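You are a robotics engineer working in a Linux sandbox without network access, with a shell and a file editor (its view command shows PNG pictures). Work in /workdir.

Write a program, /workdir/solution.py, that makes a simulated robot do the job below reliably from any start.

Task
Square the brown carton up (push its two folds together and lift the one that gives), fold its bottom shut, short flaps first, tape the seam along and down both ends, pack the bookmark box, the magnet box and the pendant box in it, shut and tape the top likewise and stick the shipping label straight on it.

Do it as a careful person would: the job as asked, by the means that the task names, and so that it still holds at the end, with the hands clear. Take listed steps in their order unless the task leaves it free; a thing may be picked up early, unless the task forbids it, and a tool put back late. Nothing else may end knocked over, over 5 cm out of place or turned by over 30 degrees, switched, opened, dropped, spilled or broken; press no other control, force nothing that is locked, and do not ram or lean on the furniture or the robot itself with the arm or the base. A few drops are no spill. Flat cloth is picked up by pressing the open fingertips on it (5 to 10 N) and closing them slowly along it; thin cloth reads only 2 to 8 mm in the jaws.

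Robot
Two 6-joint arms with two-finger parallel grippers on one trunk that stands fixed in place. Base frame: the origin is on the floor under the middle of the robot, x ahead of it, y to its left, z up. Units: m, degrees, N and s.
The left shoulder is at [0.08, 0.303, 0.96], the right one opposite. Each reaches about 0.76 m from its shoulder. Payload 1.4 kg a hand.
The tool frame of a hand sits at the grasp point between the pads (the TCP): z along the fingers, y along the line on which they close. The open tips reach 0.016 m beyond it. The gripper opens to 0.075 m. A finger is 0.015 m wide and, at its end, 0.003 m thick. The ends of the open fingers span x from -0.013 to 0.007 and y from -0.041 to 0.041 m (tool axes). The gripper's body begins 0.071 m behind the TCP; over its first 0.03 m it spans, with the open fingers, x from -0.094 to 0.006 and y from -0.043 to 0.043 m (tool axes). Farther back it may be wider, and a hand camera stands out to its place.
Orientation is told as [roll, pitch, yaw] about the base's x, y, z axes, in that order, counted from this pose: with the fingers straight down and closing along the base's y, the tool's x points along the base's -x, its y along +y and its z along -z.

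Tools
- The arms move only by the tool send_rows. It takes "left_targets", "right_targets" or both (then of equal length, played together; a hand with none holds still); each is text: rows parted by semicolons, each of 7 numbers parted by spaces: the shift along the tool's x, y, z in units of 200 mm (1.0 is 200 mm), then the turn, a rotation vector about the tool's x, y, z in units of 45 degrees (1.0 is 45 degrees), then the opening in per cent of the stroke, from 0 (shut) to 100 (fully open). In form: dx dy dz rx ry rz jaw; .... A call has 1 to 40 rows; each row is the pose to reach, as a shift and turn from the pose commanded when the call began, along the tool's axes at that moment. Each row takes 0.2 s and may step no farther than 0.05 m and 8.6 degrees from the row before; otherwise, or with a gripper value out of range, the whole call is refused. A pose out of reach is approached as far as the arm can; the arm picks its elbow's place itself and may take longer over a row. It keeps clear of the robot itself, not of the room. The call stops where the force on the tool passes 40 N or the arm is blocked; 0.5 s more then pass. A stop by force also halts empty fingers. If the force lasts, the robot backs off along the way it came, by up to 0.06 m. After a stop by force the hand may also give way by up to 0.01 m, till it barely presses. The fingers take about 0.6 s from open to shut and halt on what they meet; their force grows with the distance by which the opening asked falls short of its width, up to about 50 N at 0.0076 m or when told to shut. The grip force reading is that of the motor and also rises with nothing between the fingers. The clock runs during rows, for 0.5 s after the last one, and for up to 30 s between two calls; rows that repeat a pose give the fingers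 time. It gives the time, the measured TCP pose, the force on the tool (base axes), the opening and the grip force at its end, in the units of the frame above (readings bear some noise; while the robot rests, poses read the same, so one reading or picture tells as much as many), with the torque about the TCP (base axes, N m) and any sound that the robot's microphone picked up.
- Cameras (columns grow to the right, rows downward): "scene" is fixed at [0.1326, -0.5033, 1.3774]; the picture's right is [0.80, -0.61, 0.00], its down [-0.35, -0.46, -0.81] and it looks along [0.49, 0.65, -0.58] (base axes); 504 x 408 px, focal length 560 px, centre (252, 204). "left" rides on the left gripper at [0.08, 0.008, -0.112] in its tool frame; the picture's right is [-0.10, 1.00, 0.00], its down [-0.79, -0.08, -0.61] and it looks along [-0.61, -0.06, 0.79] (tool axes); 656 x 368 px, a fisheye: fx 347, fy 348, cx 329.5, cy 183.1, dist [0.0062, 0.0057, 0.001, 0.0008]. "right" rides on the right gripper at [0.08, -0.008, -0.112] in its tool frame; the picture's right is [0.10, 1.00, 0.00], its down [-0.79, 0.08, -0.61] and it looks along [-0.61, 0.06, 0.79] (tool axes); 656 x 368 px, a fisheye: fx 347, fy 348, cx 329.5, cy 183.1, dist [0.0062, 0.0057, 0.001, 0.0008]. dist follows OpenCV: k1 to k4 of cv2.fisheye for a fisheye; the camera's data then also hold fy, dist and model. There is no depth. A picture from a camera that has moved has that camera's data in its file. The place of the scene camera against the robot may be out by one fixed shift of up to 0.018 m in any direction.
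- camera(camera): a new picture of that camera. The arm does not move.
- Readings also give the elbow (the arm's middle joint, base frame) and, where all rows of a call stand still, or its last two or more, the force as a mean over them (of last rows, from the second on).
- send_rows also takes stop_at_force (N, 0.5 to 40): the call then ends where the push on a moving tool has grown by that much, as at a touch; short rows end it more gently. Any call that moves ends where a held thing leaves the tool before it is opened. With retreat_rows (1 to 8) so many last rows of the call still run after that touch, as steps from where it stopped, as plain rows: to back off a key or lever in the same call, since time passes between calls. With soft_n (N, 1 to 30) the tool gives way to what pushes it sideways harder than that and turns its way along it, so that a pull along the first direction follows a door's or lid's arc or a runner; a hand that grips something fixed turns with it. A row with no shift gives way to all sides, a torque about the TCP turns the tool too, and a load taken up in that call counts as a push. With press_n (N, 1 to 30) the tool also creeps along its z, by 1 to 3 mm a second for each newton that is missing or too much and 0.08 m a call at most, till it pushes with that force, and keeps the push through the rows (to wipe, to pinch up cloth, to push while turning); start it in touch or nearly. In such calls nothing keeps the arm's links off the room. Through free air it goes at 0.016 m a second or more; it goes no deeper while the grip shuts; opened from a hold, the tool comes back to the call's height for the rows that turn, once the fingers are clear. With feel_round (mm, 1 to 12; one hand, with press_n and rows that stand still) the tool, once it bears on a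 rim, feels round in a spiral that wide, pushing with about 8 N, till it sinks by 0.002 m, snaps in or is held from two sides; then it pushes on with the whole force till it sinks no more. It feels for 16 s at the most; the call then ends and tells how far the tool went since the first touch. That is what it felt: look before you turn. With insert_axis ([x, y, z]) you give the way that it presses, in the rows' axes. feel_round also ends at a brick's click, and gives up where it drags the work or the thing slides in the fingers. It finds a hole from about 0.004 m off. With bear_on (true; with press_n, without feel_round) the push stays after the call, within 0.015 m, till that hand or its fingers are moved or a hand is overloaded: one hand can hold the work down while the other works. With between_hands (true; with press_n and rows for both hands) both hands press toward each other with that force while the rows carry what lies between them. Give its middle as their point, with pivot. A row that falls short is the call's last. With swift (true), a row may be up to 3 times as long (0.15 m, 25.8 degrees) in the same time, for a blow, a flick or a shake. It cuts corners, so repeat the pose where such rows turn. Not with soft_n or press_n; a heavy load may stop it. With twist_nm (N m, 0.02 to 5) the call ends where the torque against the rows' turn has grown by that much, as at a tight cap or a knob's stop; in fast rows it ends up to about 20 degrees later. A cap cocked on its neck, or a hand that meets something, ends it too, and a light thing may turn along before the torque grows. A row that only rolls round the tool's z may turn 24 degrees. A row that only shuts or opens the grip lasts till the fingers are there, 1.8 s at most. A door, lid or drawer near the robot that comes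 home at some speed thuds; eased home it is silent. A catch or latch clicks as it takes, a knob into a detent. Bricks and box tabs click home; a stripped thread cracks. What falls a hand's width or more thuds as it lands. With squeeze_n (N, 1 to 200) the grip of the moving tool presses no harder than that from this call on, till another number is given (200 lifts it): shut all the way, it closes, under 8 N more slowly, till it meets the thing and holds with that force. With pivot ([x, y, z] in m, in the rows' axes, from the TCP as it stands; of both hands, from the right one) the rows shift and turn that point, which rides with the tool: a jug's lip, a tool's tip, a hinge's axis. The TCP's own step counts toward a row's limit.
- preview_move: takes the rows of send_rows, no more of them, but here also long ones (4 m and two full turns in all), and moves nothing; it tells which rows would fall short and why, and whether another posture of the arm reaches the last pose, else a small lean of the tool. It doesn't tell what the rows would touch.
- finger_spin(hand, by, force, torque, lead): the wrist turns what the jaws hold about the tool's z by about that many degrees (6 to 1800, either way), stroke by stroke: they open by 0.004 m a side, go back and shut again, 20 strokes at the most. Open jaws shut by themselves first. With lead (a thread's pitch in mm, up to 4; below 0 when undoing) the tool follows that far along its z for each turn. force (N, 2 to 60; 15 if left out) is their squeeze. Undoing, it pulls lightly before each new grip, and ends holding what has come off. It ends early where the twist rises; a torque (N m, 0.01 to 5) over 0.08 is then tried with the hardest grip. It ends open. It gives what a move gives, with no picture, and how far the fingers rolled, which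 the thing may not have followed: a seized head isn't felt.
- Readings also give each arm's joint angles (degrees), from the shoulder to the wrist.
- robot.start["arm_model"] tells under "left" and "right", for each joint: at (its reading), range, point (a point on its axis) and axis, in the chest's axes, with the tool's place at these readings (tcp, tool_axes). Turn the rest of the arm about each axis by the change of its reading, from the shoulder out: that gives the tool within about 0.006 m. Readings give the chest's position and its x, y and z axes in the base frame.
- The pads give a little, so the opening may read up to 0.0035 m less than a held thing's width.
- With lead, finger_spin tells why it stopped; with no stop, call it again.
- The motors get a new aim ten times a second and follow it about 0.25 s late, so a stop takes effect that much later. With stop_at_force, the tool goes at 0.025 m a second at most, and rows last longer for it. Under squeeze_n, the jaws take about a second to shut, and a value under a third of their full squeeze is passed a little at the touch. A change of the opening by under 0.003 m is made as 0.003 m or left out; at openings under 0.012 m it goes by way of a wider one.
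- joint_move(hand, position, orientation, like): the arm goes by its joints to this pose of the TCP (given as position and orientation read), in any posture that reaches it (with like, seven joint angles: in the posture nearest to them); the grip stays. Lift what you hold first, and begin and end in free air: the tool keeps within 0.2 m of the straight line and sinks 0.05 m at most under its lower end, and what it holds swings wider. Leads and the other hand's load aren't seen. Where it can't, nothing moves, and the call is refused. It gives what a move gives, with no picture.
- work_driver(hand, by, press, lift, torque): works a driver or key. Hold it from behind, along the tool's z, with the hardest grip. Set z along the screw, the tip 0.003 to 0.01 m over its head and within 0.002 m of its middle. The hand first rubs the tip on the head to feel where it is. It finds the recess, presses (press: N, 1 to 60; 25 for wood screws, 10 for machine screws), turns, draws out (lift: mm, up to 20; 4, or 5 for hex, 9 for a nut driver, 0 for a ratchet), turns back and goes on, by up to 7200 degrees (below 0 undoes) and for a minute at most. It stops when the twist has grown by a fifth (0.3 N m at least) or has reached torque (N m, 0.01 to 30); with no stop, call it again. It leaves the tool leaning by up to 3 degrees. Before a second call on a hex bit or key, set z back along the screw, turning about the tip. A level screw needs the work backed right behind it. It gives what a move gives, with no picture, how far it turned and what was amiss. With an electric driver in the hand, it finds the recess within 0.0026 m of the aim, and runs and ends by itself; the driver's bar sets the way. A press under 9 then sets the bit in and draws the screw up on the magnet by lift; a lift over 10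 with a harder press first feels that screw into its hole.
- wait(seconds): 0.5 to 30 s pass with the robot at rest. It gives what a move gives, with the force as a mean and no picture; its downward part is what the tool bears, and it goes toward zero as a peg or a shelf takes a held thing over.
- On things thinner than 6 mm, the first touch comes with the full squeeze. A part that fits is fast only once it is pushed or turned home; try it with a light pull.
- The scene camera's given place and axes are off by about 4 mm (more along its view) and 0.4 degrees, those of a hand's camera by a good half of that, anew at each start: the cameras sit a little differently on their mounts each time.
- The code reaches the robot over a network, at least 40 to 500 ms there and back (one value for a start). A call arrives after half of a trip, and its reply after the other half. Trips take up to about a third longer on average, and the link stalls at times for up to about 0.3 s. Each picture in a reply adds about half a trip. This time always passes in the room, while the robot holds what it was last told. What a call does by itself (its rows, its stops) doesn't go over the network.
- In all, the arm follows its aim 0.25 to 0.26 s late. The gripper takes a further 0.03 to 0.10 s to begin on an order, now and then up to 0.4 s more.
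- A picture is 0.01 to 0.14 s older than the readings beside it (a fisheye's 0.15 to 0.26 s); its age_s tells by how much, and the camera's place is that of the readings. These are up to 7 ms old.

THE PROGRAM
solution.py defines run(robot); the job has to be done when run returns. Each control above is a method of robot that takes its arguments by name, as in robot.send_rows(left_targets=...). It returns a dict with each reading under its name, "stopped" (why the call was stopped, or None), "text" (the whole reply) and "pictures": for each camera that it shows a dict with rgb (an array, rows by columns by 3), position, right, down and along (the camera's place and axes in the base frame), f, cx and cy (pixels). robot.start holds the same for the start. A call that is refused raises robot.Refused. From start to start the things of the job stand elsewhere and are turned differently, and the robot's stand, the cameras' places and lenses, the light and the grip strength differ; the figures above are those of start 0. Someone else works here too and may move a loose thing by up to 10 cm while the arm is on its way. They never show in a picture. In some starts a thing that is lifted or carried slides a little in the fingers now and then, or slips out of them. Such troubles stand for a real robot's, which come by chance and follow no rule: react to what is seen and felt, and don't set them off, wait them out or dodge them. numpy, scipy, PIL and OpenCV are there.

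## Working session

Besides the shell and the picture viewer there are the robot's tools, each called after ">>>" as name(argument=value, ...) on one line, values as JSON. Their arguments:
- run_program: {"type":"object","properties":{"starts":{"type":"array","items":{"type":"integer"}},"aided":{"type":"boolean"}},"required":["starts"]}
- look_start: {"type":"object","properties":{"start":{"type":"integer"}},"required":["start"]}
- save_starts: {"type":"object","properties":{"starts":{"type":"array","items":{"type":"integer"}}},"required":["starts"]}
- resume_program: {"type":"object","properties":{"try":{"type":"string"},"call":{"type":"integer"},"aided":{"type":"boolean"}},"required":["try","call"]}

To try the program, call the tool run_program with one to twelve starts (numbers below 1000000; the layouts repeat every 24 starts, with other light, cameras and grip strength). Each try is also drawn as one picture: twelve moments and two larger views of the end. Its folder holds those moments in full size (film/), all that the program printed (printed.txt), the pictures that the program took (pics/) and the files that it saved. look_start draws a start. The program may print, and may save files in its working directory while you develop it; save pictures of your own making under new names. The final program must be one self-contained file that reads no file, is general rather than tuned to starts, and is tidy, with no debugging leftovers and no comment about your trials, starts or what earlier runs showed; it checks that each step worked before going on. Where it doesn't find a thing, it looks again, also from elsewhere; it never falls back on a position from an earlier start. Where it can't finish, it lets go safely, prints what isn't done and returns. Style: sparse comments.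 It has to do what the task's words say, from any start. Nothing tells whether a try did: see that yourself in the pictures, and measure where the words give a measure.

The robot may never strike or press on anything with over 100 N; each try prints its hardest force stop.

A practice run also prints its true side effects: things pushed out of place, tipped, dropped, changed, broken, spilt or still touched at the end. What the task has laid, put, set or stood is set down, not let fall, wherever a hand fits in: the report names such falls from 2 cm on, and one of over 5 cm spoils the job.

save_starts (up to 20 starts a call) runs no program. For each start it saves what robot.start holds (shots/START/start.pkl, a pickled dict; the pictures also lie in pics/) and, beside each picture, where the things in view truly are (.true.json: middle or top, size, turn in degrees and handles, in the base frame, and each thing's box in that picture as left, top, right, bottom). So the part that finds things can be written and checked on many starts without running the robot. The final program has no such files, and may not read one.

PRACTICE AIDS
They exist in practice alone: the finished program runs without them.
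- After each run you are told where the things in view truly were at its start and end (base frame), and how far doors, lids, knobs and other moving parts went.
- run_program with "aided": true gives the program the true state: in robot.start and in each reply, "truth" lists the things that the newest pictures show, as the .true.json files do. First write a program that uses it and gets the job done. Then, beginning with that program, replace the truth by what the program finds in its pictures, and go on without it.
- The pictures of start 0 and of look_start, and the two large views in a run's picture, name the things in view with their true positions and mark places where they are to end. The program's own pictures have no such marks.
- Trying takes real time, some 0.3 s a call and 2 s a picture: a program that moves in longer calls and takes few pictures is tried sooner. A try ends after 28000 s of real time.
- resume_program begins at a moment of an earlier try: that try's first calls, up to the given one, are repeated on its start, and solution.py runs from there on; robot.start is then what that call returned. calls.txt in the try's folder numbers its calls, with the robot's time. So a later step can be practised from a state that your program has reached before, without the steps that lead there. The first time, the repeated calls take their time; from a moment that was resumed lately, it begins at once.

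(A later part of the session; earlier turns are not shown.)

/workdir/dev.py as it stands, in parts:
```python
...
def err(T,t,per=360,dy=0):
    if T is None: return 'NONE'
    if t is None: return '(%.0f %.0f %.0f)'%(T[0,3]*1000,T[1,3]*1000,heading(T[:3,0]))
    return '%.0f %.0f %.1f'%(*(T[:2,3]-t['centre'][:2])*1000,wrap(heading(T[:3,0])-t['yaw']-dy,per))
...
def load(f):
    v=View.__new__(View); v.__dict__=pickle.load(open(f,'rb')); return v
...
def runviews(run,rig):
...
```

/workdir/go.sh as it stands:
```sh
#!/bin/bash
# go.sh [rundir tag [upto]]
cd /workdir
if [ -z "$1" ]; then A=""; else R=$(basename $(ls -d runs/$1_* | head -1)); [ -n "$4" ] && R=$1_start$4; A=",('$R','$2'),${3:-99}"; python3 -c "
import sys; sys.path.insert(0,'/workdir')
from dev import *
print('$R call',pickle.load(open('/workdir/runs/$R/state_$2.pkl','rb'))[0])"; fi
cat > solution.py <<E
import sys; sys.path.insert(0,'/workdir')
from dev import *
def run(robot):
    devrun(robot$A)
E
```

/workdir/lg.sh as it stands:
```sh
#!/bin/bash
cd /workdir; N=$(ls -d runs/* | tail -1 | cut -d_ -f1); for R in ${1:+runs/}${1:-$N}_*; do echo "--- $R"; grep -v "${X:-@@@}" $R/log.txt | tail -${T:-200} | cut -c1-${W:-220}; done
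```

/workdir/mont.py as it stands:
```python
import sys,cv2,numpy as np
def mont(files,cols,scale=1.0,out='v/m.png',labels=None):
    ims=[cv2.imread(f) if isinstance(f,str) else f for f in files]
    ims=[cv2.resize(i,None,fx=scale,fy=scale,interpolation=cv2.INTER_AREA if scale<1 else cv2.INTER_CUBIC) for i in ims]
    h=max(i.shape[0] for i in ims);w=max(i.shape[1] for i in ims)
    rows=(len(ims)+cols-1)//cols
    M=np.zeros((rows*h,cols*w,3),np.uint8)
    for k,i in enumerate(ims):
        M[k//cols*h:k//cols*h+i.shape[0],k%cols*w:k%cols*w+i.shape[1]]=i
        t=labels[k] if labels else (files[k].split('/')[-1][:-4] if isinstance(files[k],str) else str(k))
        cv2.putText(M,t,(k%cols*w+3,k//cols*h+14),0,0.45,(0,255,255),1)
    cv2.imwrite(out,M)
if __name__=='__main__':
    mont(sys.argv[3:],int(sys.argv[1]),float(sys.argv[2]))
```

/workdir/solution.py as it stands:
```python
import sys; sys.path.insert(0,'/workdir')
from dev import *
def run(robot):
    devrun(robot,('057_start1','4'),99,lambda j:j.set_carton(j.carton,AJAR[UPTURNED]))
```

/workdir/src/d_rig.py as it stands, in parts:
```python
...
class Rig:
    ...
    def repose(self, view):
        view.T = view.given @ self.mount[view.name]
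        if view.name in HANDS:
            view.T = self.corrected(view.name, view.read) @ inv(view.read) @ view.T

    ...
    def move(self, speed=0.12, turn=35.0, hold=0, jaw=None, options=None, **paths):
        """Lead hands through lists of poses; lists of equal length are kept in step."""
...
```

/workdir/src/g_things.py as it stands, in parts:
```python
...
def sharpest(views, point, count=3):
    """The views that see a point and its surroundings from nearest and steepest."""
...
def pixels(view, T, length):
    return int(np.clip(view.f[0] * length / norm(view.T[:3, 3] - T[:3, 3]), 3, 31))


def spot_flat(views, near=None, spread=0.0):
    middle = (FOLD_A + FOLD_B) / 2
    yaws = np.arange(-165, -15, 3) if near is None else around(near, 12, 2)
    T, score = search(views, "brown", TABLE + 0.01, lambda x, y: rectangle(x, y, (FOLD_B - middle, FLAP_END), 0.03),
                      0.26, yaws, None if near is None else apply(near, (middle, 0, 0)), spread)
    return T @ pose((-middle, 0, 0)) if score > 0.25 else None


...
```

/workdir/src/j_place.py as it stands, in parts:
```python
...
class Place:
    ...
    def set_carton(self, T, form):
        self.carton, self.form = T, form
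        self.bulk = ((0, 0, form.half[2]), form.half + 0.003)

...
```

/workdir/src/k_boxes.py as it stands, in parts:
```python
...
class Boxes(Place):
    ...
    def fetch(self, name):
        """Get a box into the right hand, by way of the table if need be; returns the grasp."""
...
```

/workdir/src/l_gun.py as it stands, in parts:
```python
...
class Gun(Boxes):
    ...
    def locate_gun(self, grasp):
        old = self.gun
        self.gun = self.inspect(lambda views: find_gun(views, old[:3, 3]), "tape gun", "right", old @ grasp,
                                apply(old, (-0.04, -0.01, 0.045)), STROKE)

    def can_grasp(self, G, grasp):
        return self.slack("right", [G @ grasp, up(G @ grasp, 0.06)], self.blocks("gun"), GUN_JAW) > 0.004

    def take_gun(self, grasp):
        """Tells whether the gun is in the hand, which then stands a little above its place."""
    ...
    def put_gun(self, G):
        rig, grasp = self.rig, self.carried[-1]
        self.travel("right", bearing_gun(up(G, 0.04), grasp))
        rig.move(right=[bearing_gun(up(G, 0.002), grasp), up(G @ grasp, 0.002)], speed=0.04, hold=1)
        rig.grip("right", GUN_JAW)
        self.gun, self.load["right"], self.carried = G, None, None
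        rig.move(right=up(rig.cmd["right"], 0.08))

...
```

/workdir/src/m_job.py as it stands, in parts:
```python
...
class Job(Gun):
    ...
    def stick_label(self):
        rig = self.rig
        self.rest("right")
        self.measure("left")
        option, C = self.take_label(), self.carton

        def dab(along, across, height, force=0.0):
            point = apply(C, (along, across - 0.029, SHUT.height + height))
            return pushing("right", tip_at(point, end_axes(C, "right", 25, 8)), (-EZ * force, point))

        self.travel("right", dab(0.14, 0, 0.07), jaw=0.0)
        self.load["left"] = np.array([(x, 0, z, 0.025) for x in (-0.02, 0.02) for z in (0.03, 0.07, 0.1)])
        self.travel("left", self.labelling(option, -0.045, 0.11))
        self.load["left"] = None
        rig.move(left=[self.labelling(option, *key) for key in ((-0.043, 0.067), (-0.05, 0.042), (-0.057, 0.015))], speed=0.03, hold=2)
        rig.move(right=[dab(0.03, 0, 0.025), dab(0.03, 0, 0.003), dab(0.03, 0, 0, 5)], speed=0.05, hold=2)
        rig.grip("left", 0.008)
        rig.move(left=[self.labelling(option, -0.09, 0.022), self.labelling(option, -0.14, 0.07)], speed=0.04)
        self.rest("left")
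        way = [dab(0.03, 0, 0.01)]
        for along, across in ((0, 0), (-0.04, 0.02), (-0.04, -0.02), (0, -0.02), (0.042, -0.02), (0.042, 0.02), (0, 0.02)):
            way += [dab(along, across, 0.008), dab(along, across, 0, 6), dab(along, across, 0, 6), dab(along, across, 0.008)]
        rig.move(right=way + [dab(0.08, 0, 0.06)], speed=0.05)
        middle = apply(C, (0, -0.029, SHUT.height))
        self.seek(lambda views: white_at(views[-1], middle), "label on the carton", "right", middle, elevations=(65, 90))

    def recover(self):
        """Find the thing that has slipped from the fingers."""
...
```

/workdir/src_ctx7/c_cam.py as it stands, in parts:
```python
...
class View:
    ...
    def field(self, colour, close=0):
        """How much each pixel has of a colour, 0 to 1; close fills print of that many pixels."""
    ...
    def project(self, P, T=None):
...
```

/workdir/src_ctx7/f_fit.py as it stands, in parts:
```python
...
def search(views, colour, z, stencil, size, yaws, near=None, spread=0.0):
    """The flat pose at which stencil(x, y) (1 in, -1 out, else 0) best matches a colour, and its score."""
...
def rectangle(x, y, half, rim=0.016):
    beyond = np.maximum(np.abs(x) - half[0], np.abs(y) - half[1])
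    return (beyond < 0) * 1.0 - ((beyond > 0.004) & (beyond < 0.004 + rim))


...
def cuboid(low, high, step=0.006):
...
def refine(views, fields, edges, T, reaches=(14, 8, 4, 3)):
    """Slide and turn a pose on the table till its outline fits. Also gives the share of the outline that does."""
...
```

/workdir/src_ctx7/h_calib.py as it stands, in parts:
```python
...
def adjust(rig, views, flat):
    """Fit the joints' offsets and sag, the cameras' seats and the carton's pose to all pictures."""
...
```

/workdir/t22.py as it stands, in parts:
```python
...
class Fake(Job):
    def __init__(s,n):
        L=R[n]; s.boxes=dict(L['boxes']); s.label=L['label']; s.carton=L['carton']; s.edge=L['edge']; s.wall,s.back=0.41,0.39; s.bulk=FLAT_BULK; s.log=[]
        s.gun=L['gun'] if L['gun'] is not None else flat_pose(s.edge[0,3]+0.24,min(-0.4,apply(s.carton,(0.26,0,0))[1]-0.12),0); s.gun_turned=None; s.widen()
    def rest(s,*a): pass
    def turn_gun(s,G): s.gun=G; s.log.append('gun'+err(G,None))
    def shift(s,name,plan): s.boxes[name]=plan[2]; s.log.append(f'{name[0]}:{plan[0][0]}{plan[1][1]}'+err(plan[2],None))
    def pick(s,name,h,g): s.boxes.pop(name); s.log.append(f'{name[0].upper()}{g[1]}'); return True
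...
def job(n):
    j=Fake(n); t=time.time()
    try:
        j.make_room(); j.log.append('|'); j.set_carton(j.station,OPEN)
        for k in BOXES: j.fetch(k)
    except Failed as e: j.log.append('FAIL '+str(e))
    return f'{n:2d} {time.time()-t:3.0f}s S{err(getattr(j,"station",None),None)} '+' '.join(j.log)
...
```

```bash
cd /workdir && python3 - <<'E'
s=open('src/m_job.py').read()
s=s.replace('''        self.load["left"] = None
        rig.move(left=[self.labelling''','''        self.load["left"], rig.held["left"] = None, 0.0
        rig.move(left=[self.labelling''')
open('src/m_job.py','w').write(s)
s=open('t22.py').read()
s=s.replace("s.gun_turned=None;","s.gun_turned=s.gun_home=None;").replace("    def turn_gun(s,G): s.gun=G; s.log.append('gun'+err(G,None))\n","    def locate_gun(s,g): pass\n    def take_gun(s,g): s.log.append('g%d'%[i for i,x in enumerate(GUN_GRASPS) if x is g][0]); return True\n    def put_gun(s,G): s.gun=G; s.log.append('gun'+err(G,None))\n")
s=s.replace("        for k in BOXES: j.fetch(k)\n","        j.log.append(str(j.can_grasp(j.gun,WORKING)))\n        for k in BOXES: j.fetch(k)\n        j.set_carton(j.station,SHUT); j.turn_gun(j.gun_home)\n")
open('t22.py','w').write(s)
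E
time python3 t22.py
```

```text
 0   3s S(430 -130 -89) g0 gun(547 -400 54) FAIL the bookmark box cannot be moved out of the way
 1   6s S(430 -130 -89) g0 gun(452 -511 40) p:r24(585 -250 180) | True b:l0(285 125 90) B0 m:l12(410 125 180) M-14 P-7 g0 gun(452 -431 -11)
 2   5s S(430 -130 -89) g0 gun(484 -539 40) | True b:l-12(385 50 -165) B-7 m:l0(360 150 180) M-14 p:l-12(460 75 -120) P-14 g0 gun(504 -479 0)
 3   6s S(430 -130 -89) g0 gun(483 -494 54) p:r24(585 -250 180) | True b:r50(385 75 -165) B0 m:l0(335 175 180) M-14 P-7 g0 gun(503 -414 0)
 4  12s S(430 -130 -89) g0 gun(536 -474 54) p:r44(385 -450 90) | True m:l0(360 250 90) b:l0(410 125 180) B-14 m:r44(385 125 180) M-7 P-7 g0 gun(596 -394 14)
 5  11s S(430 -130 -89) g0 gun(512 -400 54) p:l50(610 375 180) | True b:l-24(360 150 180) B-14 m:r44(335 175 180) M-14 p:l24(410 125 90) P-14 g0 gun(512 -400 0)
 6   7s S(460 -130 -89) g0 gun(540 -464 47) p:r44(435 -350 90) | True b:l36(460 75 150) B-14 m:l0(435 100 180) M-14 P0 g0 gun(580 -464 4)
 7   6s S(430 -130 -89) g0 gun(369 -420 40) m:r36(560 -425 -135) | True b:l0(410 125 180) B-14 M-14 p:l36(460 75 60) P-14 g0 gun(549 -400 0)
 8   6s S(430 -130 -89) g0 gun(473 -551 40) p:r24(385 -450 90) | True b:l-12(410 50 -165) B0 m:l0(360 125 180) M-7 P-7 g0 gun(513 -511 -7)
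 9   9s S(480 -130 -85) g0 gun(443 -616 40) p:r50(435 225 -165) | True m:l24(535 300 180) b:l44(460 75 150) B-14 m:l50(435 100 180) M-14 p:l0(435 100 180) P-14 g0 gun(583 -516 2)
10  10s S(430 -130 -89) g0 gun(425 -539 40) | True m:l50(535 50 120) b:l-12(335 175 105) B-14 m:l50(460 75 150) M-14 p:r44(585 -250 -120) P0 g0 gun(505 -479 0)
11   5s S(430 -130 -89) g0 gun(483 -506 40) b:r36(360 -425 105) | True B-7 m:l0(335 175 105) M-14 p:r44(585 -250 -120) P0 g0 gun(483 -466 2)
12   6s S(430 -130 -89) g0 gun(479 -467 47) b:r-12(335 -375 75) | True B-7 m:l0(335 175 180) M-14 p:l0(335 175 90) P-14 g0 gun(479 -407 -4)
13   4s S(430 -150 -89) g0 gun(506 -541 40) b:r24(585 -300 -105) FAIL the pendant box cannot be moved out of the way
14   5s S(420 -130 -89) g0 gun(482 -515 54) m:r12(335 -475 180) p:r24(585 -225 180) | True b:l0(335 175 180) B-14 M-7 P-7 g0 gun(462 -475 10)
15   3s S(420 -150 -89) g0 gun(446 -544 54) p:r24(285 -400 90) | True b:l0(410 100 105) B-7 M-7 P-7 g0 gun(466 -424 -4)
16   5s S(430 -130 -89) g0 gun(552 -463 47) | True b:l0(435 75 180) B-14 m:l0(410 125 180) M-14 p:r50(510 -325 180) P0 g0 gun(552 -423 0)
17   8s S(430 -130 -89) g0 gun(460 -528 40) | True m:l0(360 225 180) b:l12(360 100 120) B0 m:l0(335 175 105) M-14 p:l-12(435 100 180) P-14 g0 gun(500 -468 0)
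18   4s S(430 -130 -89) g0 gun(493 -542 40) p:r44(335 -375 105) | True b:r44(435 100 180) B-14 m:l0(335 175 180) M-14 P-7 g0 gun(493 -482 20)
19   5s S(430 -130 -89) g0 gun(471 -456 47) b:l44(485 275 -135) FAIL the pendant box cannot be moved out of the way
20   8s S(430 -130 -89) g0 gun(526 -453 47) m:r36(385 -350 75) | True b:l0(410 125 180) B-14 M-14 p:l24(410 125 90) P-14 g0 gun(526 -413 0)
21   3s S(430 -130 -89) g0 gun(452 -528 40) b:r50(560 -300 -135) | True B0 M-7 P-14 g0 gun(452 -528 7)
22   2s S(500 -150 -85) FAIL there is no place to work on the carton
23   8s S(440 -130 -89) g0 gun(464 -598 40) | True m:l-12(410 250 -165) b:l44(460 75 150) B-14 m:l0(410 125 180) M-14 p:r44(585 -275 -120) P-14 g0 gun(564 -518 0)
real	1m17.763s
user	2m26.462s
sys	0m0.115s
```

```bash
cd /workdir && ./go.sh && cat solution.py && nproc
```

```text
import sys; sys.path.insert(0,'/workdir')
from dev import *
def run(robot):
    devrun(robot)
2
```

>>> run_program(starts=[2,3,6], aided=true)

```text
start 2: the program ran to its end; ended at 746 s after 389 calls; force stops 0; side effects: none; picture: runs/062_start2/film.png
truly, at the start (base frame, m): brown carton middle [0.387, -0.099, 0.742], turned -88.0 degrees; bookmark box middle [0.514, 0.237, 0.751], turned 109.0 degrees; brown carton inside top [0.343, -0.101, 0.818], turned -88.0 degrees; magnet box middle [0.372, 0.143, 0.755], turned 20.0 degrees; pendant box middle [0.52, 0.079, 0.757], turned 164.0 degrees; shipping label middle [0.649, 0.108, 0.815], turned -101.0 degrees; brown carton left bottom flap middle [0.301, -0.067, 0.748], turned to 0.0 degrees (shut 90.0, open 0.0); brown carton front bottom flap middle [0.299, -0.102, 0.742], turned to 0.0 degrees (shut 90.0, open 0.0); brown carton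 left wall middle [0.386, -0.064, 0.748], turned to 2.0 degrees (shut 90.0, open 0.0); brown carton back bottom flap middle [0.305, -0.252, 0.751], turned to 0.0 degrees (shut 90.0, open 0.0); brown carton left top flap middle [0.471, -0.06, 0.748], turned to 0.0 degrees (shut 90.0, open 0.0); brown carton front top flap middle [0.476, -0.095, 0.742], turned to 0.0 degrees (shut 90.0, open 0.0); brown carton back wall middle [0.394, -0.249, 0.751], turned to 178.0 degrees (shut 90.0, open 0.0); brown carton right bottom flap middle [0.31, -0.287, 0.744], turned to -0.0 degrees (shut 90.0, open 0.0); brown carton right wall middle [0.395, -0.284, 0.744], turned to 2.0 degrees (shut 90.0, open 0.0); brown carton back top flap middle [0.482, -0.245, 0.751], turned to 0.0 degrees (shut 90.0, open 0.0)
truly, at the end (base frame, m): brown carton middle [0.545, -0.104, 0.895], turned -86.0 degrees; bookmark box middle [0.514, 0.237, 0.751], turned 109.0 degrees; magnet box middle [0.372, 0.143, 0.755], turned 20.0 degrees; pendant box middle [0.52, 0.079, 0.757], turned 164.0 degrees; brown carton front top flap middle [0.456, -0.11, 0.895], turned to 0.3 degrees (shut 90.0, open 0.0); brown carton right top flap middle [0.467, -0.224, 0.819], turned to 0.0 degrees (shut 90.0, open 0.0); brown carton left top flap middle [0.453, -0.001, 0.818], turned to 0.0 degrees (shut 90.0, open 0.0); brown carton right wall middle [0.552, -0.219, 0.818], turned to 87.4 degrees (shut 90.0, open 0.0); brown carton left wall middle [0.538, 0.004, 0.818], turned to 87.4 degrees (shut 90.0, open 0.0); brown carton right bottom flap middle [0.596, -0.178, 0.817], turned to 89.9 degrees (shut 90.0, open 0.0); brown carton back top flap middle [0.456, -0.116, 0.743], turned to 1.3 degrees (shut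 90.0, open 0.0); brown carton back wall middle [0.545, -0.111, 0.742], turned to 92.6 degrees (shut 90.0, open 0.0); brown carton back bottom flap middle [0.595, -0.107, 0.78], turned to 90.2 degrees (shut 90.0, open 0.0); brown carton left bottom flap middle [0.587, -0.031, 0.82], turned to 89.9 degrees (shut 90.0, open 0.0); label feeder middle [0.675, 0.103, 0.777], turned -101.0 degrees; red tape gun middle [0.481, -0.557, 0.769], turned 42.0 degrees
truly, parts that move: brown carton left bottom flap turns from 90 (shut) to 0 (open) degrees: 0 at the start, 0 to 145.3 on the way, 89.9 at the end; brown carton front bottom flap turns from 90 (shut) to 0 (open) degrees: 0 at the start, 0 to 90.2 on the way, 90.1 at the end; brown carton left wall turns from 90 (shut) to 0 (open) degrees: 2 at the start, 2 to 135 on the way, 87.4 at the end; brown carton back bottom flap turns from 90 (shut) to 0 (open) degrees: 0 at the start, -1.5 to 90.3 on the way, 90.2 at the end; brown carton left top flap turns from 90 (shut) to 0 (open) degrees: 0 at the start, 0 to 0 on the way, 0 at the end; brown carton front top flap turns from 90 (shut) to 0 (open) degrees: 0 at the start, -0.3 to 1.3 on the way, 0.3 at the end; brown carton back wall turns from 90 (shut) to 0 (open) degrees: 178 at the start, 45 to 178 on the way, 92.6 at the end; brown carton right bottom flap turns from 90 (shut) to 0 (open) degrees: -0 at the start, -0 to 142.9 on the way, 89.9 at the end

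start 3: the program ran to its end; ended at 664 s after 348 calls; force stops 0; side effects: none; picture: runs/062_start3/film.png
truly, at the start (base frame, m): brown carton middle [0.396, -0.034, 0.742], turned -89.0 degrees; bookmark box middle [0.454, 0.222, 0.751], turned 93.0 degrees; brown carton inside top [0.352, -0.035, 0.818], turned -89.0 degrees; magnet box middle [0.348, 0.168, 0.755], turned 49.0 degrees; pendant box middle [0.577, -0.185, 0.757], turned 68.0 degrees; shipping label middle [0.563, 0.077, 0.815], turned -55.0 degrees; brown carton back bottom flap middle [0.311, -0.186, 0.751], turned to 0.0 degrees (shut 90.0, open 0.0); brown carton front bottom flap middle [0.308, -0.036, 0.742], turned to 0.0 degrees (shut 90.0, open 0.0); brown carton back wall middle [0.4, -0.184, 0.751], turned to 178.0 degrees (shut 90.0, open 0.0); brown carton left bottom flap middle [0.311, -0.001, 0.748], turned to 0.0 degrees (shut 90.0, open 0.0); brown carton right bottom flap middle [0.316, -0.221, 0.744], turned to -0.0 degrees (shut 90.0, open 0.0); brown carton left wall middle [0.396, 0.001, 0.748], turned to 2.0 degrees (shut 90.0, open 0.0); brown carton right wall middle [0.401, -0.219, 0.744], turned to 2.0 degrees (shut 90.0, open 0.0); brown carton back top flap middle [0.489, -0.182, 0.751], turned to 0.0 degrees (shut 90.0, open 0.0); brown carton front top flap middle [0.485, -0.032, 0.742], turned to 0.0 degrees (shut 90.0, open 0.0); brown carton left top flap middle [0.48, 0.003, 0.748], turned to 0.0 degrees (shut 90.0, open 0.0)
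truly, at the end (base frame, m): brown carton middle [0.48, -0.126, 0.895], turned -90.0 degrees; bookmark box middle [0.454, 0.222, 0.751], turned 93.0 degrees; magnet box middle [0.592, -0.301, 0.755], turned 75.0 degrees; pendant box middle [0.471, -0.417, 0.757], turned -93.0 degrees; shipping label middle [0.563, 0.077, 0.815], turned -55.0 degrees; brown carton front top flap middle [0.391, -0.126, 0.895], turned to 0.0 degrees (shut 90.0, open 0.0); brown carton left top flap middle [0.395, -0.019, 0.818], turned to 3.2 degrees (shut 90.0, open 0.0); brown carton right top flap middle [0.395, -0.24, 0.819], turned to 1.4 degrees (shut 90.0, open 0.0); brown carton left wall middle [0.48, -0.017, 0.818], turned to 87.8 degrees (shut 90.0, open 0.0); brown carton left bottom flap middle [0.526, -0.055, 0.82], turned to 90.0 degrees (shut 90.0, open 0.0); brown carton right wall middle [0.48, -0.241, 0.819], turned to 87.8 degrees (shut 90.0, open 0.0); brown carton back top flap middle [0.391, -0.132, 0.743], turned to 1.2 degrees (shut 90.0, open 0.0); brown carton back bottom flap middle [0.53, -0.132, 0.78], turned to 90.2 degrees (shut 90.0, open 0.0); brown carton back wall middle [0.48, -0.132, 0.742], turned to 92.2 degrees (shut 90.0, open 0.0); brown carton right bottom flap middle [0.526, -0.203, 0.817], turned to 90.0 degrees (shut 90.0, open 0.0); label feeder middle [0.584, 0.092, 0.777], turned -55.0 degrees
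truly, parts that move: brown carton back bottom flap turns from 90 (shut) to 0 (open) degrees: 0 at the start, 0 to 90.3 on the way, 90.2 at the end; brown carton front bottom flap turns from 90 (shut) to 0 (open) degrees: 0 at the start, 0 to 90.3 on the way, 90.3 at the end; brown carton back wall turns from 90 (shut) to 0 (open) degrees: 178 at the start, 45 to 178 on the way, 92.2 at the end; brown carton left bottom flap turns from 90 (shut) to 0 (open) degrees: 0 at the start, 0 to 144.7 on the way, 90 at the end; brown carton right bottom flap turns from 90 (shut) to 0 (open) degrees: -0 at the start, -0 to 146.3 on the way, 90 at the end; brown carton left wall turns from 90 (shut) to 0 (open) degrees: 2 at the start, 2 to 135 on the way, 87.8 at the end; brown carton right wall turns from 90 (shut) to 0 (open) degrees: 2 at the start, 2 to 135 on the way, 87.8 at the end; brown carton back top flap turns from 90 (shut) to 0 (open) degrees: 0 at the start, -1.1 to 1.2 on the way, 1.2 at the end

start 6: the program ran to its end; ended at 136 s after 85 calls; force stops 0; side effects: none; picture: runs/062_start6/film.png
truly, at the start (base frame, m): brown carton middle [0.463, -0.002, 0.742], turned -78.0 degrees; bookmark box middle [0.568, 0.233, 0.751], turned -91.0 degrees; brown carton inside top [0.419, -0.012, 0.818], turned -78.0 degrees; magnet box middle [0.447, 0.265, 0.755], turned 39.0 degrees; pendant box middle [0.676, -0.068, 0.757], turned 87.0 degrees; shipping label middle [0.728, 0.212, 0.815], turned -67.0 degrees; brown carton back bottom flap middle [0.408, -0.168, 0.751], turned to 0.0 degrees (shut 90.0, open 0.0); brown carton front bottom flap middle [0.376, -0.021, 0.742], turned to 0.0 degrees (shut 90.0, open 0.0);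 brown carton left bottom flap middle [0.372, 0.014, 0.748], turned to 0.0 degrees (shut 90.0, open 0.0); brown carton right bottom flap middle [0.419, -0.201, 0.744], turned to -0.0 degrees (shut 90.0, open 0.0); brown carton back wall middle [0.494, -0.149, 0.751], turned to 178.0 degrees (shut 90.0, open 0.0); brown carton left wall middle [0.455, 0.032, 0.748], turned to 2.0 degrees (shut 90.0, open 0.0); brown carton right wall middle [0.502, -0.183, 0.744], turned to 2.0 degrees (shut 90.0, open 0.0); brown carton back top flap middle [0.581, -0.13, 0.751], turned to 0.0 degrees (shut 90.0, open 0.0); brown carton front top flap middle [0.549, 0.017, 0.742], turned to 0.0 degrees (shut 90.0, open 0.0); brown carton left top flap middle [0.538, 0.05, 0.748], turned to 0.0 degrees (shut 90.0, open 0.0)
truly, at the end (base frame, m): brown carton middle [0.463, -0.002, 0.742], turned -78.0 degrees; bookmark box middle [0.568, 0.233, 0.751], turned -91.0 degrees; brown carton inside top [0.419, -0.012, 0.818], turned -78.0 degrees; magnet box middle [0.447, 0.265, 0.755], turned 39.0 degrees; pendant box middle [0.676, -0.068, 0.757], turned 87.0 degrees; shipping label middle [0.728, 0.212, 0.815], turned -67.0 degrees; brown carton left wall middle [0.455, 0.032, 0.748], turned to 2.0 degrees (shut 90.0, open 0.0); brown carton left top flap middle [0.538, 0.05, 0.748], turned to 0.0 degrees (shut 90.0, open 0.0); brown carton left bottom flap middle [0.372, 0.014, 0.748], turned to 0.0 degrees (shut 90.0, open 0.0); brown carton front top flap middle [0.549, 0.017, 0.742], turned to 0.0 degrees (shut 90.0, open 0.0); brown carton front bottom flap middle [0.376, -0.021, 0.742], turned to 0.0 degrees (shut 90.0, open 0.0); brown carton right bottom flap middle [0.419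, -0.201, 0.744], turned to -0.0 degrees (shut 90.0, open 0.0); brown carton back bottom flap middle [0.408, -0.168, 0.751], turned to 0.0 degrees (shut 90.0, open 0.0); brown carton right wall middle [0.502, -0.183, 0.744], turned to 2.0 degrees (shut 90.0, open 0.0); brown carton back wall middle [0.494, -0.149, 0.751], turned to 178.0 degrees (shut 90.0, open 0.0); label feeder middle [0.752, 0.221, 0.777], turned -67.0 degrees
truly, parts that move: brown carton back bottom flap turns from 90 (shut) to 0 (open) degrees: 0 at the start, 0 to 0 on the way, 0 at the end; brown carton front bottom flap turns from 90 (shut) to 0 (open) degrees: 0 at the start, 0 to 0 on the way, 0 at the end; brown carton left bottom flap turns from 90 (shut) to 0 (open) degrees: 0 at the start, 0 to 0 on the way, 0 at the end; brown carton right bottom flap turns from 90 (shut) to 0 (open) degrees: -0 at the start, -0 to -0 on the way, -0 at the end; brown carton back wall turns from 90 (shut) to 0 (open) degrees: 178 at the start, 178 to 178 on the way, 178 at the end; brown carton left wall turns from 90 (shut) to 0 (open) degrees: 2 at the start, 2 to 2 on the way, 2 at the end; brown carton right wall turns from 90 (shut) to 0 (open) degrees: 2 at the start, 2 to 2 on the way, 2 at the end; brown carton back top flap turns from 90 (shut) to 0 (open) degrees: 0 at the start, 0 to 0 on the way, 0 at the end
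```

```bash
cd /workdir; X="goal [1-6]\|heard\|      lW\|\[#.*([0-9]" W=170 ./lg.sh
```

```text
--- runs/062_start2
-- 0 finding the things 09:30:08
  calib [0.8, 0.8, 1.3, 0.9, 0.8, 1.2, 0.7, 0.7, 1.0, 0.7, 0.8, 0.7, 1.3, 0.6, 0.5, 0.7, 0.5, 0.8, 0.8, 0.6, 0.5]
  calib [0.8, 0.8, 1.3, 0.9, 0.8, 1.2, 0.7, 0.7, 1.0, 0.6, 0.8, 0.7, 1.3, 0.6, 0.5, 0.7, 0.5, 0.7, 0.8, 0.6, 0.4]
  calib [0.8, 0.8, 1.3, 0.9, 0.7, 1.1, 0.7, 0.7, 1.0, 0.7, 0.8, 0.7, 1.3, 0.6, 0.5, 0.7, 0.5, 0.8, 0.8, 0.6, 0.4]
   flat -12 -14 -1.8 lW=2 | b 1 -21 -2.3 | m -14 22 -1.2 | p -9 -12 6.7 | gun -25 -17 -0.6
   cpu 22
== 0 done at call 70, 112 s
-- 1 making room 09:33:04
   flat -14 -13 -1.5 lW=2 | b 1 -21 -2.3 | m -14 22 -1.2 | p -9 -12 6.7 | gun -36 -21 -2.8
   cpu 10
== 1 done at call 95, 161 s
-- 2 squaring the carton up 09:34:32
   felt {'right': (np.float64(-0.0017545505060021505), np.float64(-0.003799999999999997)), 'left': (np.float64(-0.004051008211927942), np.float64(-0.006199999999999996))}
   span 0.36816300844493965 0.35279910620631294
      fit right [-10.2   3.1  -1.6  -1.6  -1.7] 0.83
      fit left [ 5.4 -1.2  0.7 -2.5  0.3] 0.69
   carton true-in-frame [-19.  10.  79.] yaw 1.8 z-axis [-0.  0.  1.] lW=93 | b 1 -21 -2.3 | m -14 22 -1.2 | p -9 -12 6.7 | gun -36 -21 -2.8
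   cpu 4
== 2 done at call 147, 253 s
-- 3 standing it bottom up 09:37:04
      fit left [ 1.4 -9.4  2.8  7.  -0.2] 1.02
      fit right [-3.1  1.6 -2.   4.5 -1.8] 0.84
   carton true-in-frame [-17.  13. 126.] yaw 1.6 z-axis [1.   0.08 0.  ] lW=84 | b 1 -21 -2.3 | m -14 22 -1.2 | p -9 -12 6.7 | gun -36 -21 -2.8
   cpu 4
== 3 done at call 160, 284 s
-- 4 shutting its bottom 09:37:36
[#165 315s] short | l p=[ 0.398 -0.048  0.879] e=[  6. -19.   8.] F=[ 0.7 -6.   9.1] o=0.0 | r p=[ 0.405 -0.21   0.881] e=[ 3. 16.  7.] F=[-0.5  8.6 14.1] o=0.0
       lb=145 lW=87 rb=143
     goal 72 F 6.9 [np.float64(68.0), np.float64(74.0)] kb=65 fb=62 lb=89 lW=87 rb=89
     goal 81 F 6.7 [np.float64(77.0), np.float64(85.0)] kb=78 fb=70 lb=89 lW=87 rb=89
     goal 91 F 6.0 [np.float64(86.0), np.float64(93.0)] kb=86 fb=77 lb=89 lW=87 rb=90
   carton true-in-frame [-14.  14. 126.] yaw -5.1 z-axis [ 1.   -0.04  0.  ] kb=50 fb=44 lb=88 lW=88 rb=89 | b 1 -21 -2.3 | m -14 22 -1.2 | p -9 -12 6.7 | gun -36 -21 -2.
   cpu 2
== 4 done at call 197, 356 s
-- 5 taping its bottom 09:39:05
      fit left [ 1.3 -1.1 -9.4  0.  -0.3] 0.74
      fit left [ 4.9  3.2  5.   0.  -0.5] 0.83
      fit right [-4.3  0.3 -3.4  0.   0.2] 0.99
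      tape left 0/9 [0.323 0.329 0.33  0.358]
      tape right 0/3 [0.336 0.331 0.356 0.362]
      tape right 0/15 [0.329 0.27  0.254 0.35 ]
      tape right 0/14 [0.352 0.335 0.27  0.332]
      fit left [ 1.3 -0.4 -0.4  0.  -0.4] 0.65
   steadying (0.03569757237762879, 80) [ -0.036  -0.035 -44.844  65.396 -23.719]
     roll [132.   3. 124.] [ 0.804 -0.054  2.4  ] 
     roll [117.   3. 125.] [ 4.844 -0.621  1.6  ] rip
     roll [116.   3. 125.] [ 5.157  0.9   -0.1  ] 
     roll [ 91. -11. 183.] [ 0.962 -1.046  2.3  ] rip
     roll [ 22.  -6. 180.] [ 2.431 -0.46   7.4  ] rip, rip, rip
     roll [-93.   1. 186.] [-0.822  0.353  5.9  ] rip, rip, rip, riprip, rip
     roll [-121.   -4.  176.] [ 0.634 -0.564  2.4  ] 
     roll [-118.   -1.  169.] [-5.268 -0.706  1.   ] rip
     roll [-118.    1.  128.] [-1.927 -1.314  2.6  ] rip
     roll [-134.    0.  133.] [ 4.867 -1.02   1.1  ] 
     roll [-51.   1. 286.] [-1.626  0.407  1.6  ] snap
   taped True kb=90 fb=90 lb=90 lW=87 rb=90
      fit left [ 3.7  3.9  0.6  0.  -2.7] 0.67
      fit right [-5.6 -1.1 -0.6 -0.  -1.6] 0.87
      tape left 1/1 [0.364 0.577 0.563 0.361]
      tape right 2/2 [0.361 0.736 0.752 0.324]
      tape right 14/14 [0.351 0.789 0.782 0.355]
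      tape left 15/15 [0.357 0.438 0.563 0.399]
      tape right 15/15 [0.359 0.718 0.684 0.346]
   carton true-in-frame [-20.   8. 126.] yaw 2.0 z-axis [ 1.   -0.02  0.  ] kb=90 fb=90 lb=90 lW=87 rb=90 | b 1 -21 -2.3 | m -14 22 -1.2 | p -9 -12 6.7 | gun -30 -12 -2.0
   cpu 15
== 5 done at call 271, 533 s
-- 6 turning it over 09:43:09
      fit right [ 3.6 21.5 -0.4  0.  -1.4] 0.60
      fit left [ 2.5  2.   3.   0.  -0.2] 0.54
      fit left [-19.8   3.   -2.4   0.  -10.1] 0.61
      tape right 0/15 [0.367 0.349 0.356 0.352]
      tape right 0/15 [0.382 0.375 0.361 0.379]
      tape right 0/15 [0.379 0.368 0.37  0.377]
      tape left 0/8 [0.253 0.299 0.344 0.351]
      tape left 0/15 [0.354 0.363 0.402 0.419]
      tape left 0/15 [0.263 0.299 0.32  0.332]
      fit right [ 7.8 10.6 -1.1  0.  -1.2] 0.84
      fit left [ 1.   0.6  1.7  0.  -4.5] 0.76
      tape right 15/15 [0.292 0.526 0.535 0.209]
      fit right [ 3.7 32.9  1.7  0.  -1.4] 0.65
      fit left [3.2 1.5 2.6 0.  0.4] 0.52
      fit left [ 3.5 -3.7 -1.8  0.  -6.7] 0.53
      fit scene [-7.6 16.9 -1.5  0.   0.2] 0.64
      fit left [  3.2 -10.2   1.4   0.    0.2] 0.48
      fit scene [-3.2 11.  -1.4  0.   0.1] 0.64
      fit left [0.8 4.8 0.7 0.  0.8] 0.83
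      fit right [ -0.3 -11.   -0.2   0.   -1.5] 0.50
      fit right [-3.1 -3.5  0.3  0.  -4.2] 0.59
      fit scene [ 2.7  4.2 -1.3 -0.  -0.4] 1.00
      fit right [ 3.2 -0.5  1.2  0.   0.2] 0.56
      fit scene [-3.4  0.8 -1.2  0.  -0.3] 0.68
      fit right [ 2.2 12.5  1.  -0.   0.2] 0.33
      fit scene [ 0.1  0.2  0.1  0.  -0.4] 0.84
      fit right [-0.3 11.9  0.3  0.  -0.6] 0.88
      fit left [ 1.7  0.7  1.3  0.  -4.3] 0.78
      tape right 15/15 [0.284 0.513 0.507 0.204]
      fit right [ 2.4 38.2 -0.   0.  -1.7] 0.64
      fit left [ 3.3 -1.6  0.7  0.   0.4] 0.54
      fit left [-0.7  1.3  0.7  0.  -0. ] 0.48
      fit scene [-3.4 15.7 -2.   0.   0.1] 0.64
      fit left [2.2 1.9 0.4 0.  0.7] 0.85
      fit right [ -1.2 -10.7   0.4   0.   -0.8] 0.45
      fit right [-4.4 12.   0.7  0.  -5.1] 0.53
      fit scene [  3.7 -11.3  -0.9   0.    0. ] 0.68
      fit right [ 3.2  0.7  0.2 -0.   0.3] 0.59
      fit scene [20.5 -0.6  2.5  0.   0.7] 0.67
      fit right [-23.2   1.3  -3.9   0.   -0.4] 0.53
      fit scene [ 0.6 -0.3  1.1  0.  -0.4] 1.05
      fit right [-0.4 13.3 -1.2  0.  -1.1] 0.82
      fit left [ 0.8  0.5  1.9  0.  -4.8] 0.79
      tape right 15/15 [0.282 0.54  0.528 0.201]
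Traceback (most recent call last):
  File "/workdir/dev.py", line 93, in devrun
  File "/workdir/src/m_job.py", line 369, in attempt
  File "/workdir/src/m_job.py", line 280, in turn_over
dev.Failed: the carton does not turn over
[#388 745s] END | l p=[0.328 0.086 0.937] e=[-1.  0.  0.] F=[ 1.1 -0.2  0.3] o=0.0 | r p=[ 0.39  -0.248  0.982] e=[1. 0. 1.] F=[-1.2  0.6 -0.7] o=0.0
   carton true-in-frame [-23.  47.  78.] yaw 2.7 z-axis [ 0. -0. -1.] kb=90 fb=90 lb=90 lW=87 rb=90 | b 1 -21 -2.3 | m -14 22 -1.2 | p -9 -12 6.7 | gun -30 -12 -2.0
--- runs/062_start3
-- 0 finding the things 09:30:08
  calib [0.8, 0.7, 1.0, 0.8, 0.6, 1.0, 1.0, 1.2, 0.7, 1.0, 0.9, 0.8, 0.9, 0.4, 0.4, 0.7, 0.4, 1.0, 0.6, 1.3, 0.4]
  calib [0.8, 0.7, 1.0, 0.8, 0.6, 1.0, 1.0, 1.1, 0.7, 1.0, 0.9, 0.7, 0.9, 0.4, 0.4, 0.7, 0.4, 1.0, 0.7, 1.3, 0.4]
  calib [0.8, 0.7, 1.0, 0.8, 0.6, 1.0, 1.0, 1.2, 0.6, 1.0, 0.9, 0.7, 0.9, 0.4, 0.4, 0.6, 0.4, 0.9, 0.6, 1.3, 0.4]
   flat -10 -1 0.3 lW=2 | b -7 -0 -0.4 | m -6 -1 0.2 | p -8 -3 6.1 | gun (577 -544 -6)
   cpu 31
== 0 done at call 84, 128 s
-- 1 making room 09:33:38
OUT OF REACH right [  8.  60.  52.  69.  90. 120.]
OUT OF REACH right [  8.  60.  53.  67.  90. 120.]
OUT OF REACH right [  8.  61.  54.  66.  90. 120.]
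OUT OF REACH right [  8.  61.  54.  64.  90. 120.]
OUT OF REACH right [  8.  62.  55.  63.  90. 120.]
OUT OF REACH right [  8.  63.  56.  61.  90. 120.]
OUT OF REACH right [  8.  63.  56.  60.  90. 120.]
OUT OF REACH right [  8.  63.  56.  60.  90. 120.]
OUT OF REACH right [  8.  63.  56.  60.  90. 120.]
OUT OF REACH right [  8.  63.  56.  60.  90. 120.]
OUT OF REACH right [  8.  63.  56.  60.  90. 120.]
OUT OF REACH right [  8.  63.  56.  60.  90. 120.]
OUT OF REACH right [  8.  63.  56.  60.  90. 120.]
OUT OF REACH right [  8.  63.  56.  60.  90. 120.]
OUT OF REACH right [  8.  63.  56.  60.  90. 120.]
OUT OF REACH right [  8.  63.  56.  62.  90. 120.]
OUT OF REACH right [  8.  62.  55.  63.  90. 120.]
OUT OF REACH right [  8.  61.  54.  65.  90. 120.]
OUT OF REACH right [  8.  60.  53.  67.  90. 120.]
OUT OF REACH right [  8.  60.  53.  67.  90. 120.]
   flat -10 -1 0.0 lW=2 | b -7 -0 -0.4 | m -7 1 0.0 | p -11 -8 3.0 | gun -5 0 -0.5
   cpu 14
== 1 done at call 131, 235 s
-- 2 squaring the carton up 09:36:25
   felt {'right': (np.float64(-0.0014280044063471609), np.float64(-0.003799999999999997)), 'left': (np.float64(-0.003879344458249001), np.float64(-0.006199999999999996))}
   span 0.37120113348487227 0.3557097159222077
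       lt=4 lW=86
      fit right [10.5 -4.8  6.  -0.9  1.2] 0.83
      fit left [ 5.3  7.  -1.6 -1.6 -4.3] 0.75
   carton true-in-frame [-4.  4. 79.] yaw 0.5 z-axis [-0.  0.  1.] lt=3 lW=92 | b -7 -0 -0.4 | m -7 1 0.0 | p -11 -8 3.0 | gun -5 0 -0.5
   cpu 4
== 2 done at call 183, 324 s
-- 3 standing it bottom up 09:38:22
      fit left [  5.6 -10.3   2.4   0.3   0.7] 0.91
      fit right [-5.   4.4 -3.  -1.  -1.2] 0.82
   carton true-in-frame [ -4.  10. 126.] yaw -0.7 z-axis [1.   0.02 0.  ] lt=3 lW=90 | b -7 -0 -0.4 | m -7 1 0.0 | p -11 -8 3.0 | gun -5 0 -0.5
   cpu 5
== 3 done at call 196, 354 s
-- 4 shutting its bottom 09:38:55
[#201 386s] short | l p=[ 0.389 -0.053  0.88 ] e=[  5. -21.   8.] F=[ 1.7 -5.5  8.6] o=0.0 | r p=[ 0.396 -0.215  0.882] e=[ 4. 14.  8.] F=[-1.3  7.5 16. ] o=0.0
       lb=145 lt=3 lW=90 rb=146
     goal 72 F 7.1 [np.float64(73.0), np.float64(66.0)] kb=59 fb=68 lb=89 lt=3 lW=87 rb=89
     goal 80 F 7.1 [np.float64(78.0), np.float64(76.0)] kb=71 fb=72 lb=89 lt=3 lW=87 rb=89
     goal 87 F 7.2 [np.float64(85.0), np.float64(86.0)] kb=82 fb=77 lb=89 lt=3 lW=87 rb=90
   carton true-in-frame [  0.   4. 126.] yaw -3.5 z-axis [ 1.   -0.03  0.  ] kb=48 fb=45 lb=88 lt=3 lW=88 rb=89 | b -7 -0 -0.4 | m -7 1 0.0 | p -11 -8 3.0 | gun -5 0 -0.5
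   cpu 2
== 4 done at call 233, 425 s
-- 5 taping its bottom 09:40:24
      fit left [ 5.5 -8.8 -3.5 -0.   0.2] 0.81
   steadying (0.0346, 86) [ -0.018  -0.054 -30.255  53.658 -43.489]
     roll [132.   1. 124.] [0.341 1.189 1.   ] 
     roll [120.   2. 126.] [ 4.718  0.44  -0.8  ] rip
     roll [ 90.  -8. 186.] [ 0.662 -1.123  1.4  ] rip, rip
     roll [ 19.  -5. 183.] [ 1.992 -0.268  9.7  ] rip, rip
     roll [-88.   1. 187.] [ 3.588 -0.422  7.3  ] rip, rip, riprip, rip
     roll [-122.   -4.  174.] [-0.507 -0.183  1.8  ] rip
     roll [-118.   -3.  174.] [ 0.176 -0.706  2.3  ] rip
     roll [-117.   -1.  130.] [-2.263 -1.824  2.4  ] rip
     roll [-134.   -1.  133.] [-1.848  1.564 -0.1  ] 
     roll [-50.   1. 286.] [-1.265  1.044 -0.2  ] snap
   taped True kb=90 fb=90 lb=90 lt=3 lW=88 rb=90
      fit left [ 6.7 -2.  -1.5  0.  -2.9] 0.69
      fit right [-6.5  2.7 -0.1  0.  -2.1] 0.92
      tape left 6/6 [0.363 0.761 0.751 0.364]
      tape left 9/15 [0.367 0.532 0.568 0.367]
      tape left 15/15 [0.385 0.664 0.577 0.389]
      tape right 15/15 [0.376 0.672 0.636 0.367]
   carton true-in-frame [ -3.   8. 126.] yaw -0.2 z-axis [1. 0. 0.] kb=90 fb=90 lb=90 lt=3 lW=88 rb=90 | b -7 -0 -0.4 | m -7 1 0.0 | p -11 -8 3.0 | gun -7 1 0.0
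   cpu 12
== 5 done at call 283, 555 s
-- 6 turning it over 09:43:55
      fit right [ 2.9 20.1 -0.8  0.   0.1] 0.48
      fit right [-6.4  2.3 -0.7  0.  -4.5] 0.74
      fit left [13.  -3.6  0.9  0.  -0.1] 0.40
      fit left [ 8.9 -2.   2.8  0.  -0.3] 0.58
      fit scene [-6.3  0.4 -3.2  0.  -0.8] 0.79
      fit left [ 4.2 16.6  0.4  0.   3.4] 0.70
      tape right 0/15 [0.336 0.33  0.326 0.325]
      tape right 0/15 [0.365 0.34  0.363 0.348]
      tape right 0/15 [0.335 0.319 0.332 0.326]
      tape left 0/15 [0.359 0.364 0.368 0.348]
      tape left 15/15 [0.339 0.35  0.368 0.049]
      fit left [  7.8 -11.    3.    0.   -0.1] 0.63
      fit right [-6.8  1.  -2.2  0.  -0. ] 0.39
      fit right [-10.4  -1.4  -2.1   0.   -2.7] 0.64
      fit left [7.8 3.1 1.7 0.  0.1] 0.63
      fit right [-8.4 -3.6 -9.3  0.  -2. ] 0.50
      fit right [17.5 13.   6.8  0.  -4.8] 0.57
      fit scene [-19.7  -3.8  -2.1   0.   -0.4] 0.75
      fit right [ 3.9 -4.4  1.8  0.   0.2] 0.60
      fit scene [10.7  1.7  0.1  0.  -1.3] 0.65
      fit right [-9.7 -2.9 -0.2  0.   0.1] 0.41
      fit scene [ 6.   1.4 -0.1  0.  -0. ] 0.58
Traceback (most recent call last):
  File "/workdir/dev.py", line 93, in devrun
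  File "/workdir/src/m_job.py", line 369, in attempt
  File "/workdir/src/m_job.py", line 275, in turn_over
  File "/workdir/src/m_job.py", line 174, in settle
  File "/workdir/src/j_place.py", line 169, in measure
  File "/workdir/src/j_place.py", line 155, in view_carton
  File "/workdir/src/j_place.py", line 135, in seek
dev.Failed: the carton is not to be seen
[#347 663s] END | l p=[ 0.297 -0.013  1.034] e=[ 1.  0. -0.] F=[-1.  -0.2 -1.3] o=0.0 | r p=[ 0.198 -0.306  0.982] e=[2. 0. 2.] F=[ 0.3 -0.2  1.3] o=0.0
   carton true-in-frame [-11.  58.  78.] yaw 0.3 z-axis [ 0. -0. -1.] kb=90 fb=90 lb=90 lt=3 lW=88 rb=90 | b -7 -0 -0.4 | m -7 1 0.0 | p -11 -8 3.0 | gun -7 1 0.0
--- runs/062_start6
-- 0 finding the things 09:30:07
  calib [0.7, 0.5, 0.9, 0.9, 0.7, 0.9, 1.5, 1.1, 0.7, 0.6, 0.9, 1.0, 0.8, 0.5, 0.4, 0.7, 0.8, 0.7, 0.5, 0.9, 0.4]
  calib [0.7, 0.5, 0.9, 0.9, 0.7, 0.9, 1.4, 1.1, 0.7, 0.6, 0.9, 1.0, 0.8, 0.5, 0.4, 0.7, 0.8, 0.7, 0.4, 0.9, 0.4]
  calib [0.6, 0.5, 0.9, 0.9, 0.7, 0.9, 1.4, 1.1, 0.7, 0.6, 0.9, 1.0, 0.9, 0.5, 0.4, 0.7, 0.8, 0.7, 0.4, 0.9, 0.4]
Traceback (most recent call last):
  File "/workdir/dev.py", line 93, in devrun
  File "/workdir/src/m_job.py", line 369, in attempt
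  File "/workdir/src/j_place.py", line 210, in survey
  File "/workdir/src/j_place.py", line 135, in seek
dev.Failed: the pendant box is not to be seen
[#84 134s] END | l p=[0.416 0.252 0.879] e=[-1.  1.  1.] F=[ 1.7 -1.4 -0.7] o=0.0 | r p=[ 0.371 -0.268  1.037] e=[-1.  2.  0.] F=[0.9 0.5 1.1] o=0.0
   flat -4 11 1.6 lW=2 | b -8 12 1.5 | m -10 10 0.5 | gun NONE
```

```bash
cd /workdir
cat >> dev.py <<'E'
def surveyed(run,start):
    # calibrate offline on the survey pictures of a run
    class R: pass
    r=R(); r.start=pickle.load(open(f'/workdir/shots/{start%24}/start.pkl','rb')); rig=Rig(r)
    named=list(runviews(f'{run}_start{start}',rig))[:26]; views=[v for _,v in named]
    T,ok=adjust(rig,views[:22],spot_flat(views[:3]))
    for v in views: rig.repose(v)
    return rig,named,T
E
cat > t30.py <<'E'
from dev import *
from mont import mont
rig,named,T=surveyed('062',6)
views=[v for _,v in named]
P=vec(0.676-0.004,-0.068+0.011,0.774)
ims=[];lab=[]
for n,v in named:
    u=v.project(P)
    if 0<u[0]<656 and 0<u[1]<368 and v.hidden[int(u[1]),int(u[0])]<0.5:
        c=cv2.getRectSubPix(v.rgb[...,::-1].copy(),(120,120),(float(u[0]),float(u[1]))); f=cv2.getRectSubPix(v.field('yellow',5),(120,120),(float(u[0]),float(u[1])))
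        ims.append(np.hstack([c,np.dstack([(f*255).astype(np.uint8)]*3)])); lab.append(n)
mont(ims,4,1.3,labels=lab)
size=BOXES['pendant'][1]
S,score=search(views,'yellow',TABLE+size[2]*0.8,lambda x,y:rectangle(x,y,size/2),size[0]/2+0.04,np.arange(0,90,6))
print(S[:3,3],score)
vs=sharpest(views,S[:3,3]); print([n for n,v in named if v in vs])
edges = cuboid(size * (-0.5, -0.5, 0), size * (0.5, 0.5, 1), 0.004)
print(refine(vs, [v.field('yellow', pixels(v, S, 0.016)) for v in vs], edges, S))
E
python3 t30.py
```

```text
  calib [0.8, 1.0, 0.9, 0.6, 1.0, 0.9, 0.7, 0.9, 1.5, 0.9, 0.7, 0.6, 1.0, 1.2, 0.8, 0.7, 0.6, 1.0, 1.0, 1.1, 0.9, 1.0]
  calib [0.8, 1.0, 0.9, 0.6, 1.0, 0.9, 0.7, 0.9, 1.4, 0.9, 0.7, 0.6, 1.0, 1.0, 0.8, 0.6, 0.6, 0.9, 1.0, 1.2, 0.9, 1.0]
  calib [0.8, 1.0, 0.9, 0.6, 1.1, 0.9, 0.7, 0.8, 1.4, 0.9, 0.7, 0.6, 1.0, 1.2, 0.8, 0.7, 0.6, 0.9, 1.0, 1.2, 0.9, 1.0]
[ 0.642 -0.058  0.74 ] 0.6739658713340759
['018_left', '021_left', '044_right']
(array([[ 1.   , -0.016,  0.   ,  0.633],
       [ 0.016,  1.   ,  0.   , -0.058],
       [ 0.   ,  0.   ,  1.   ,  0.74 ],
       [ 0.   ,  0.   ,  0.   ,  1.   ]]), 0.29901960784313725)
```

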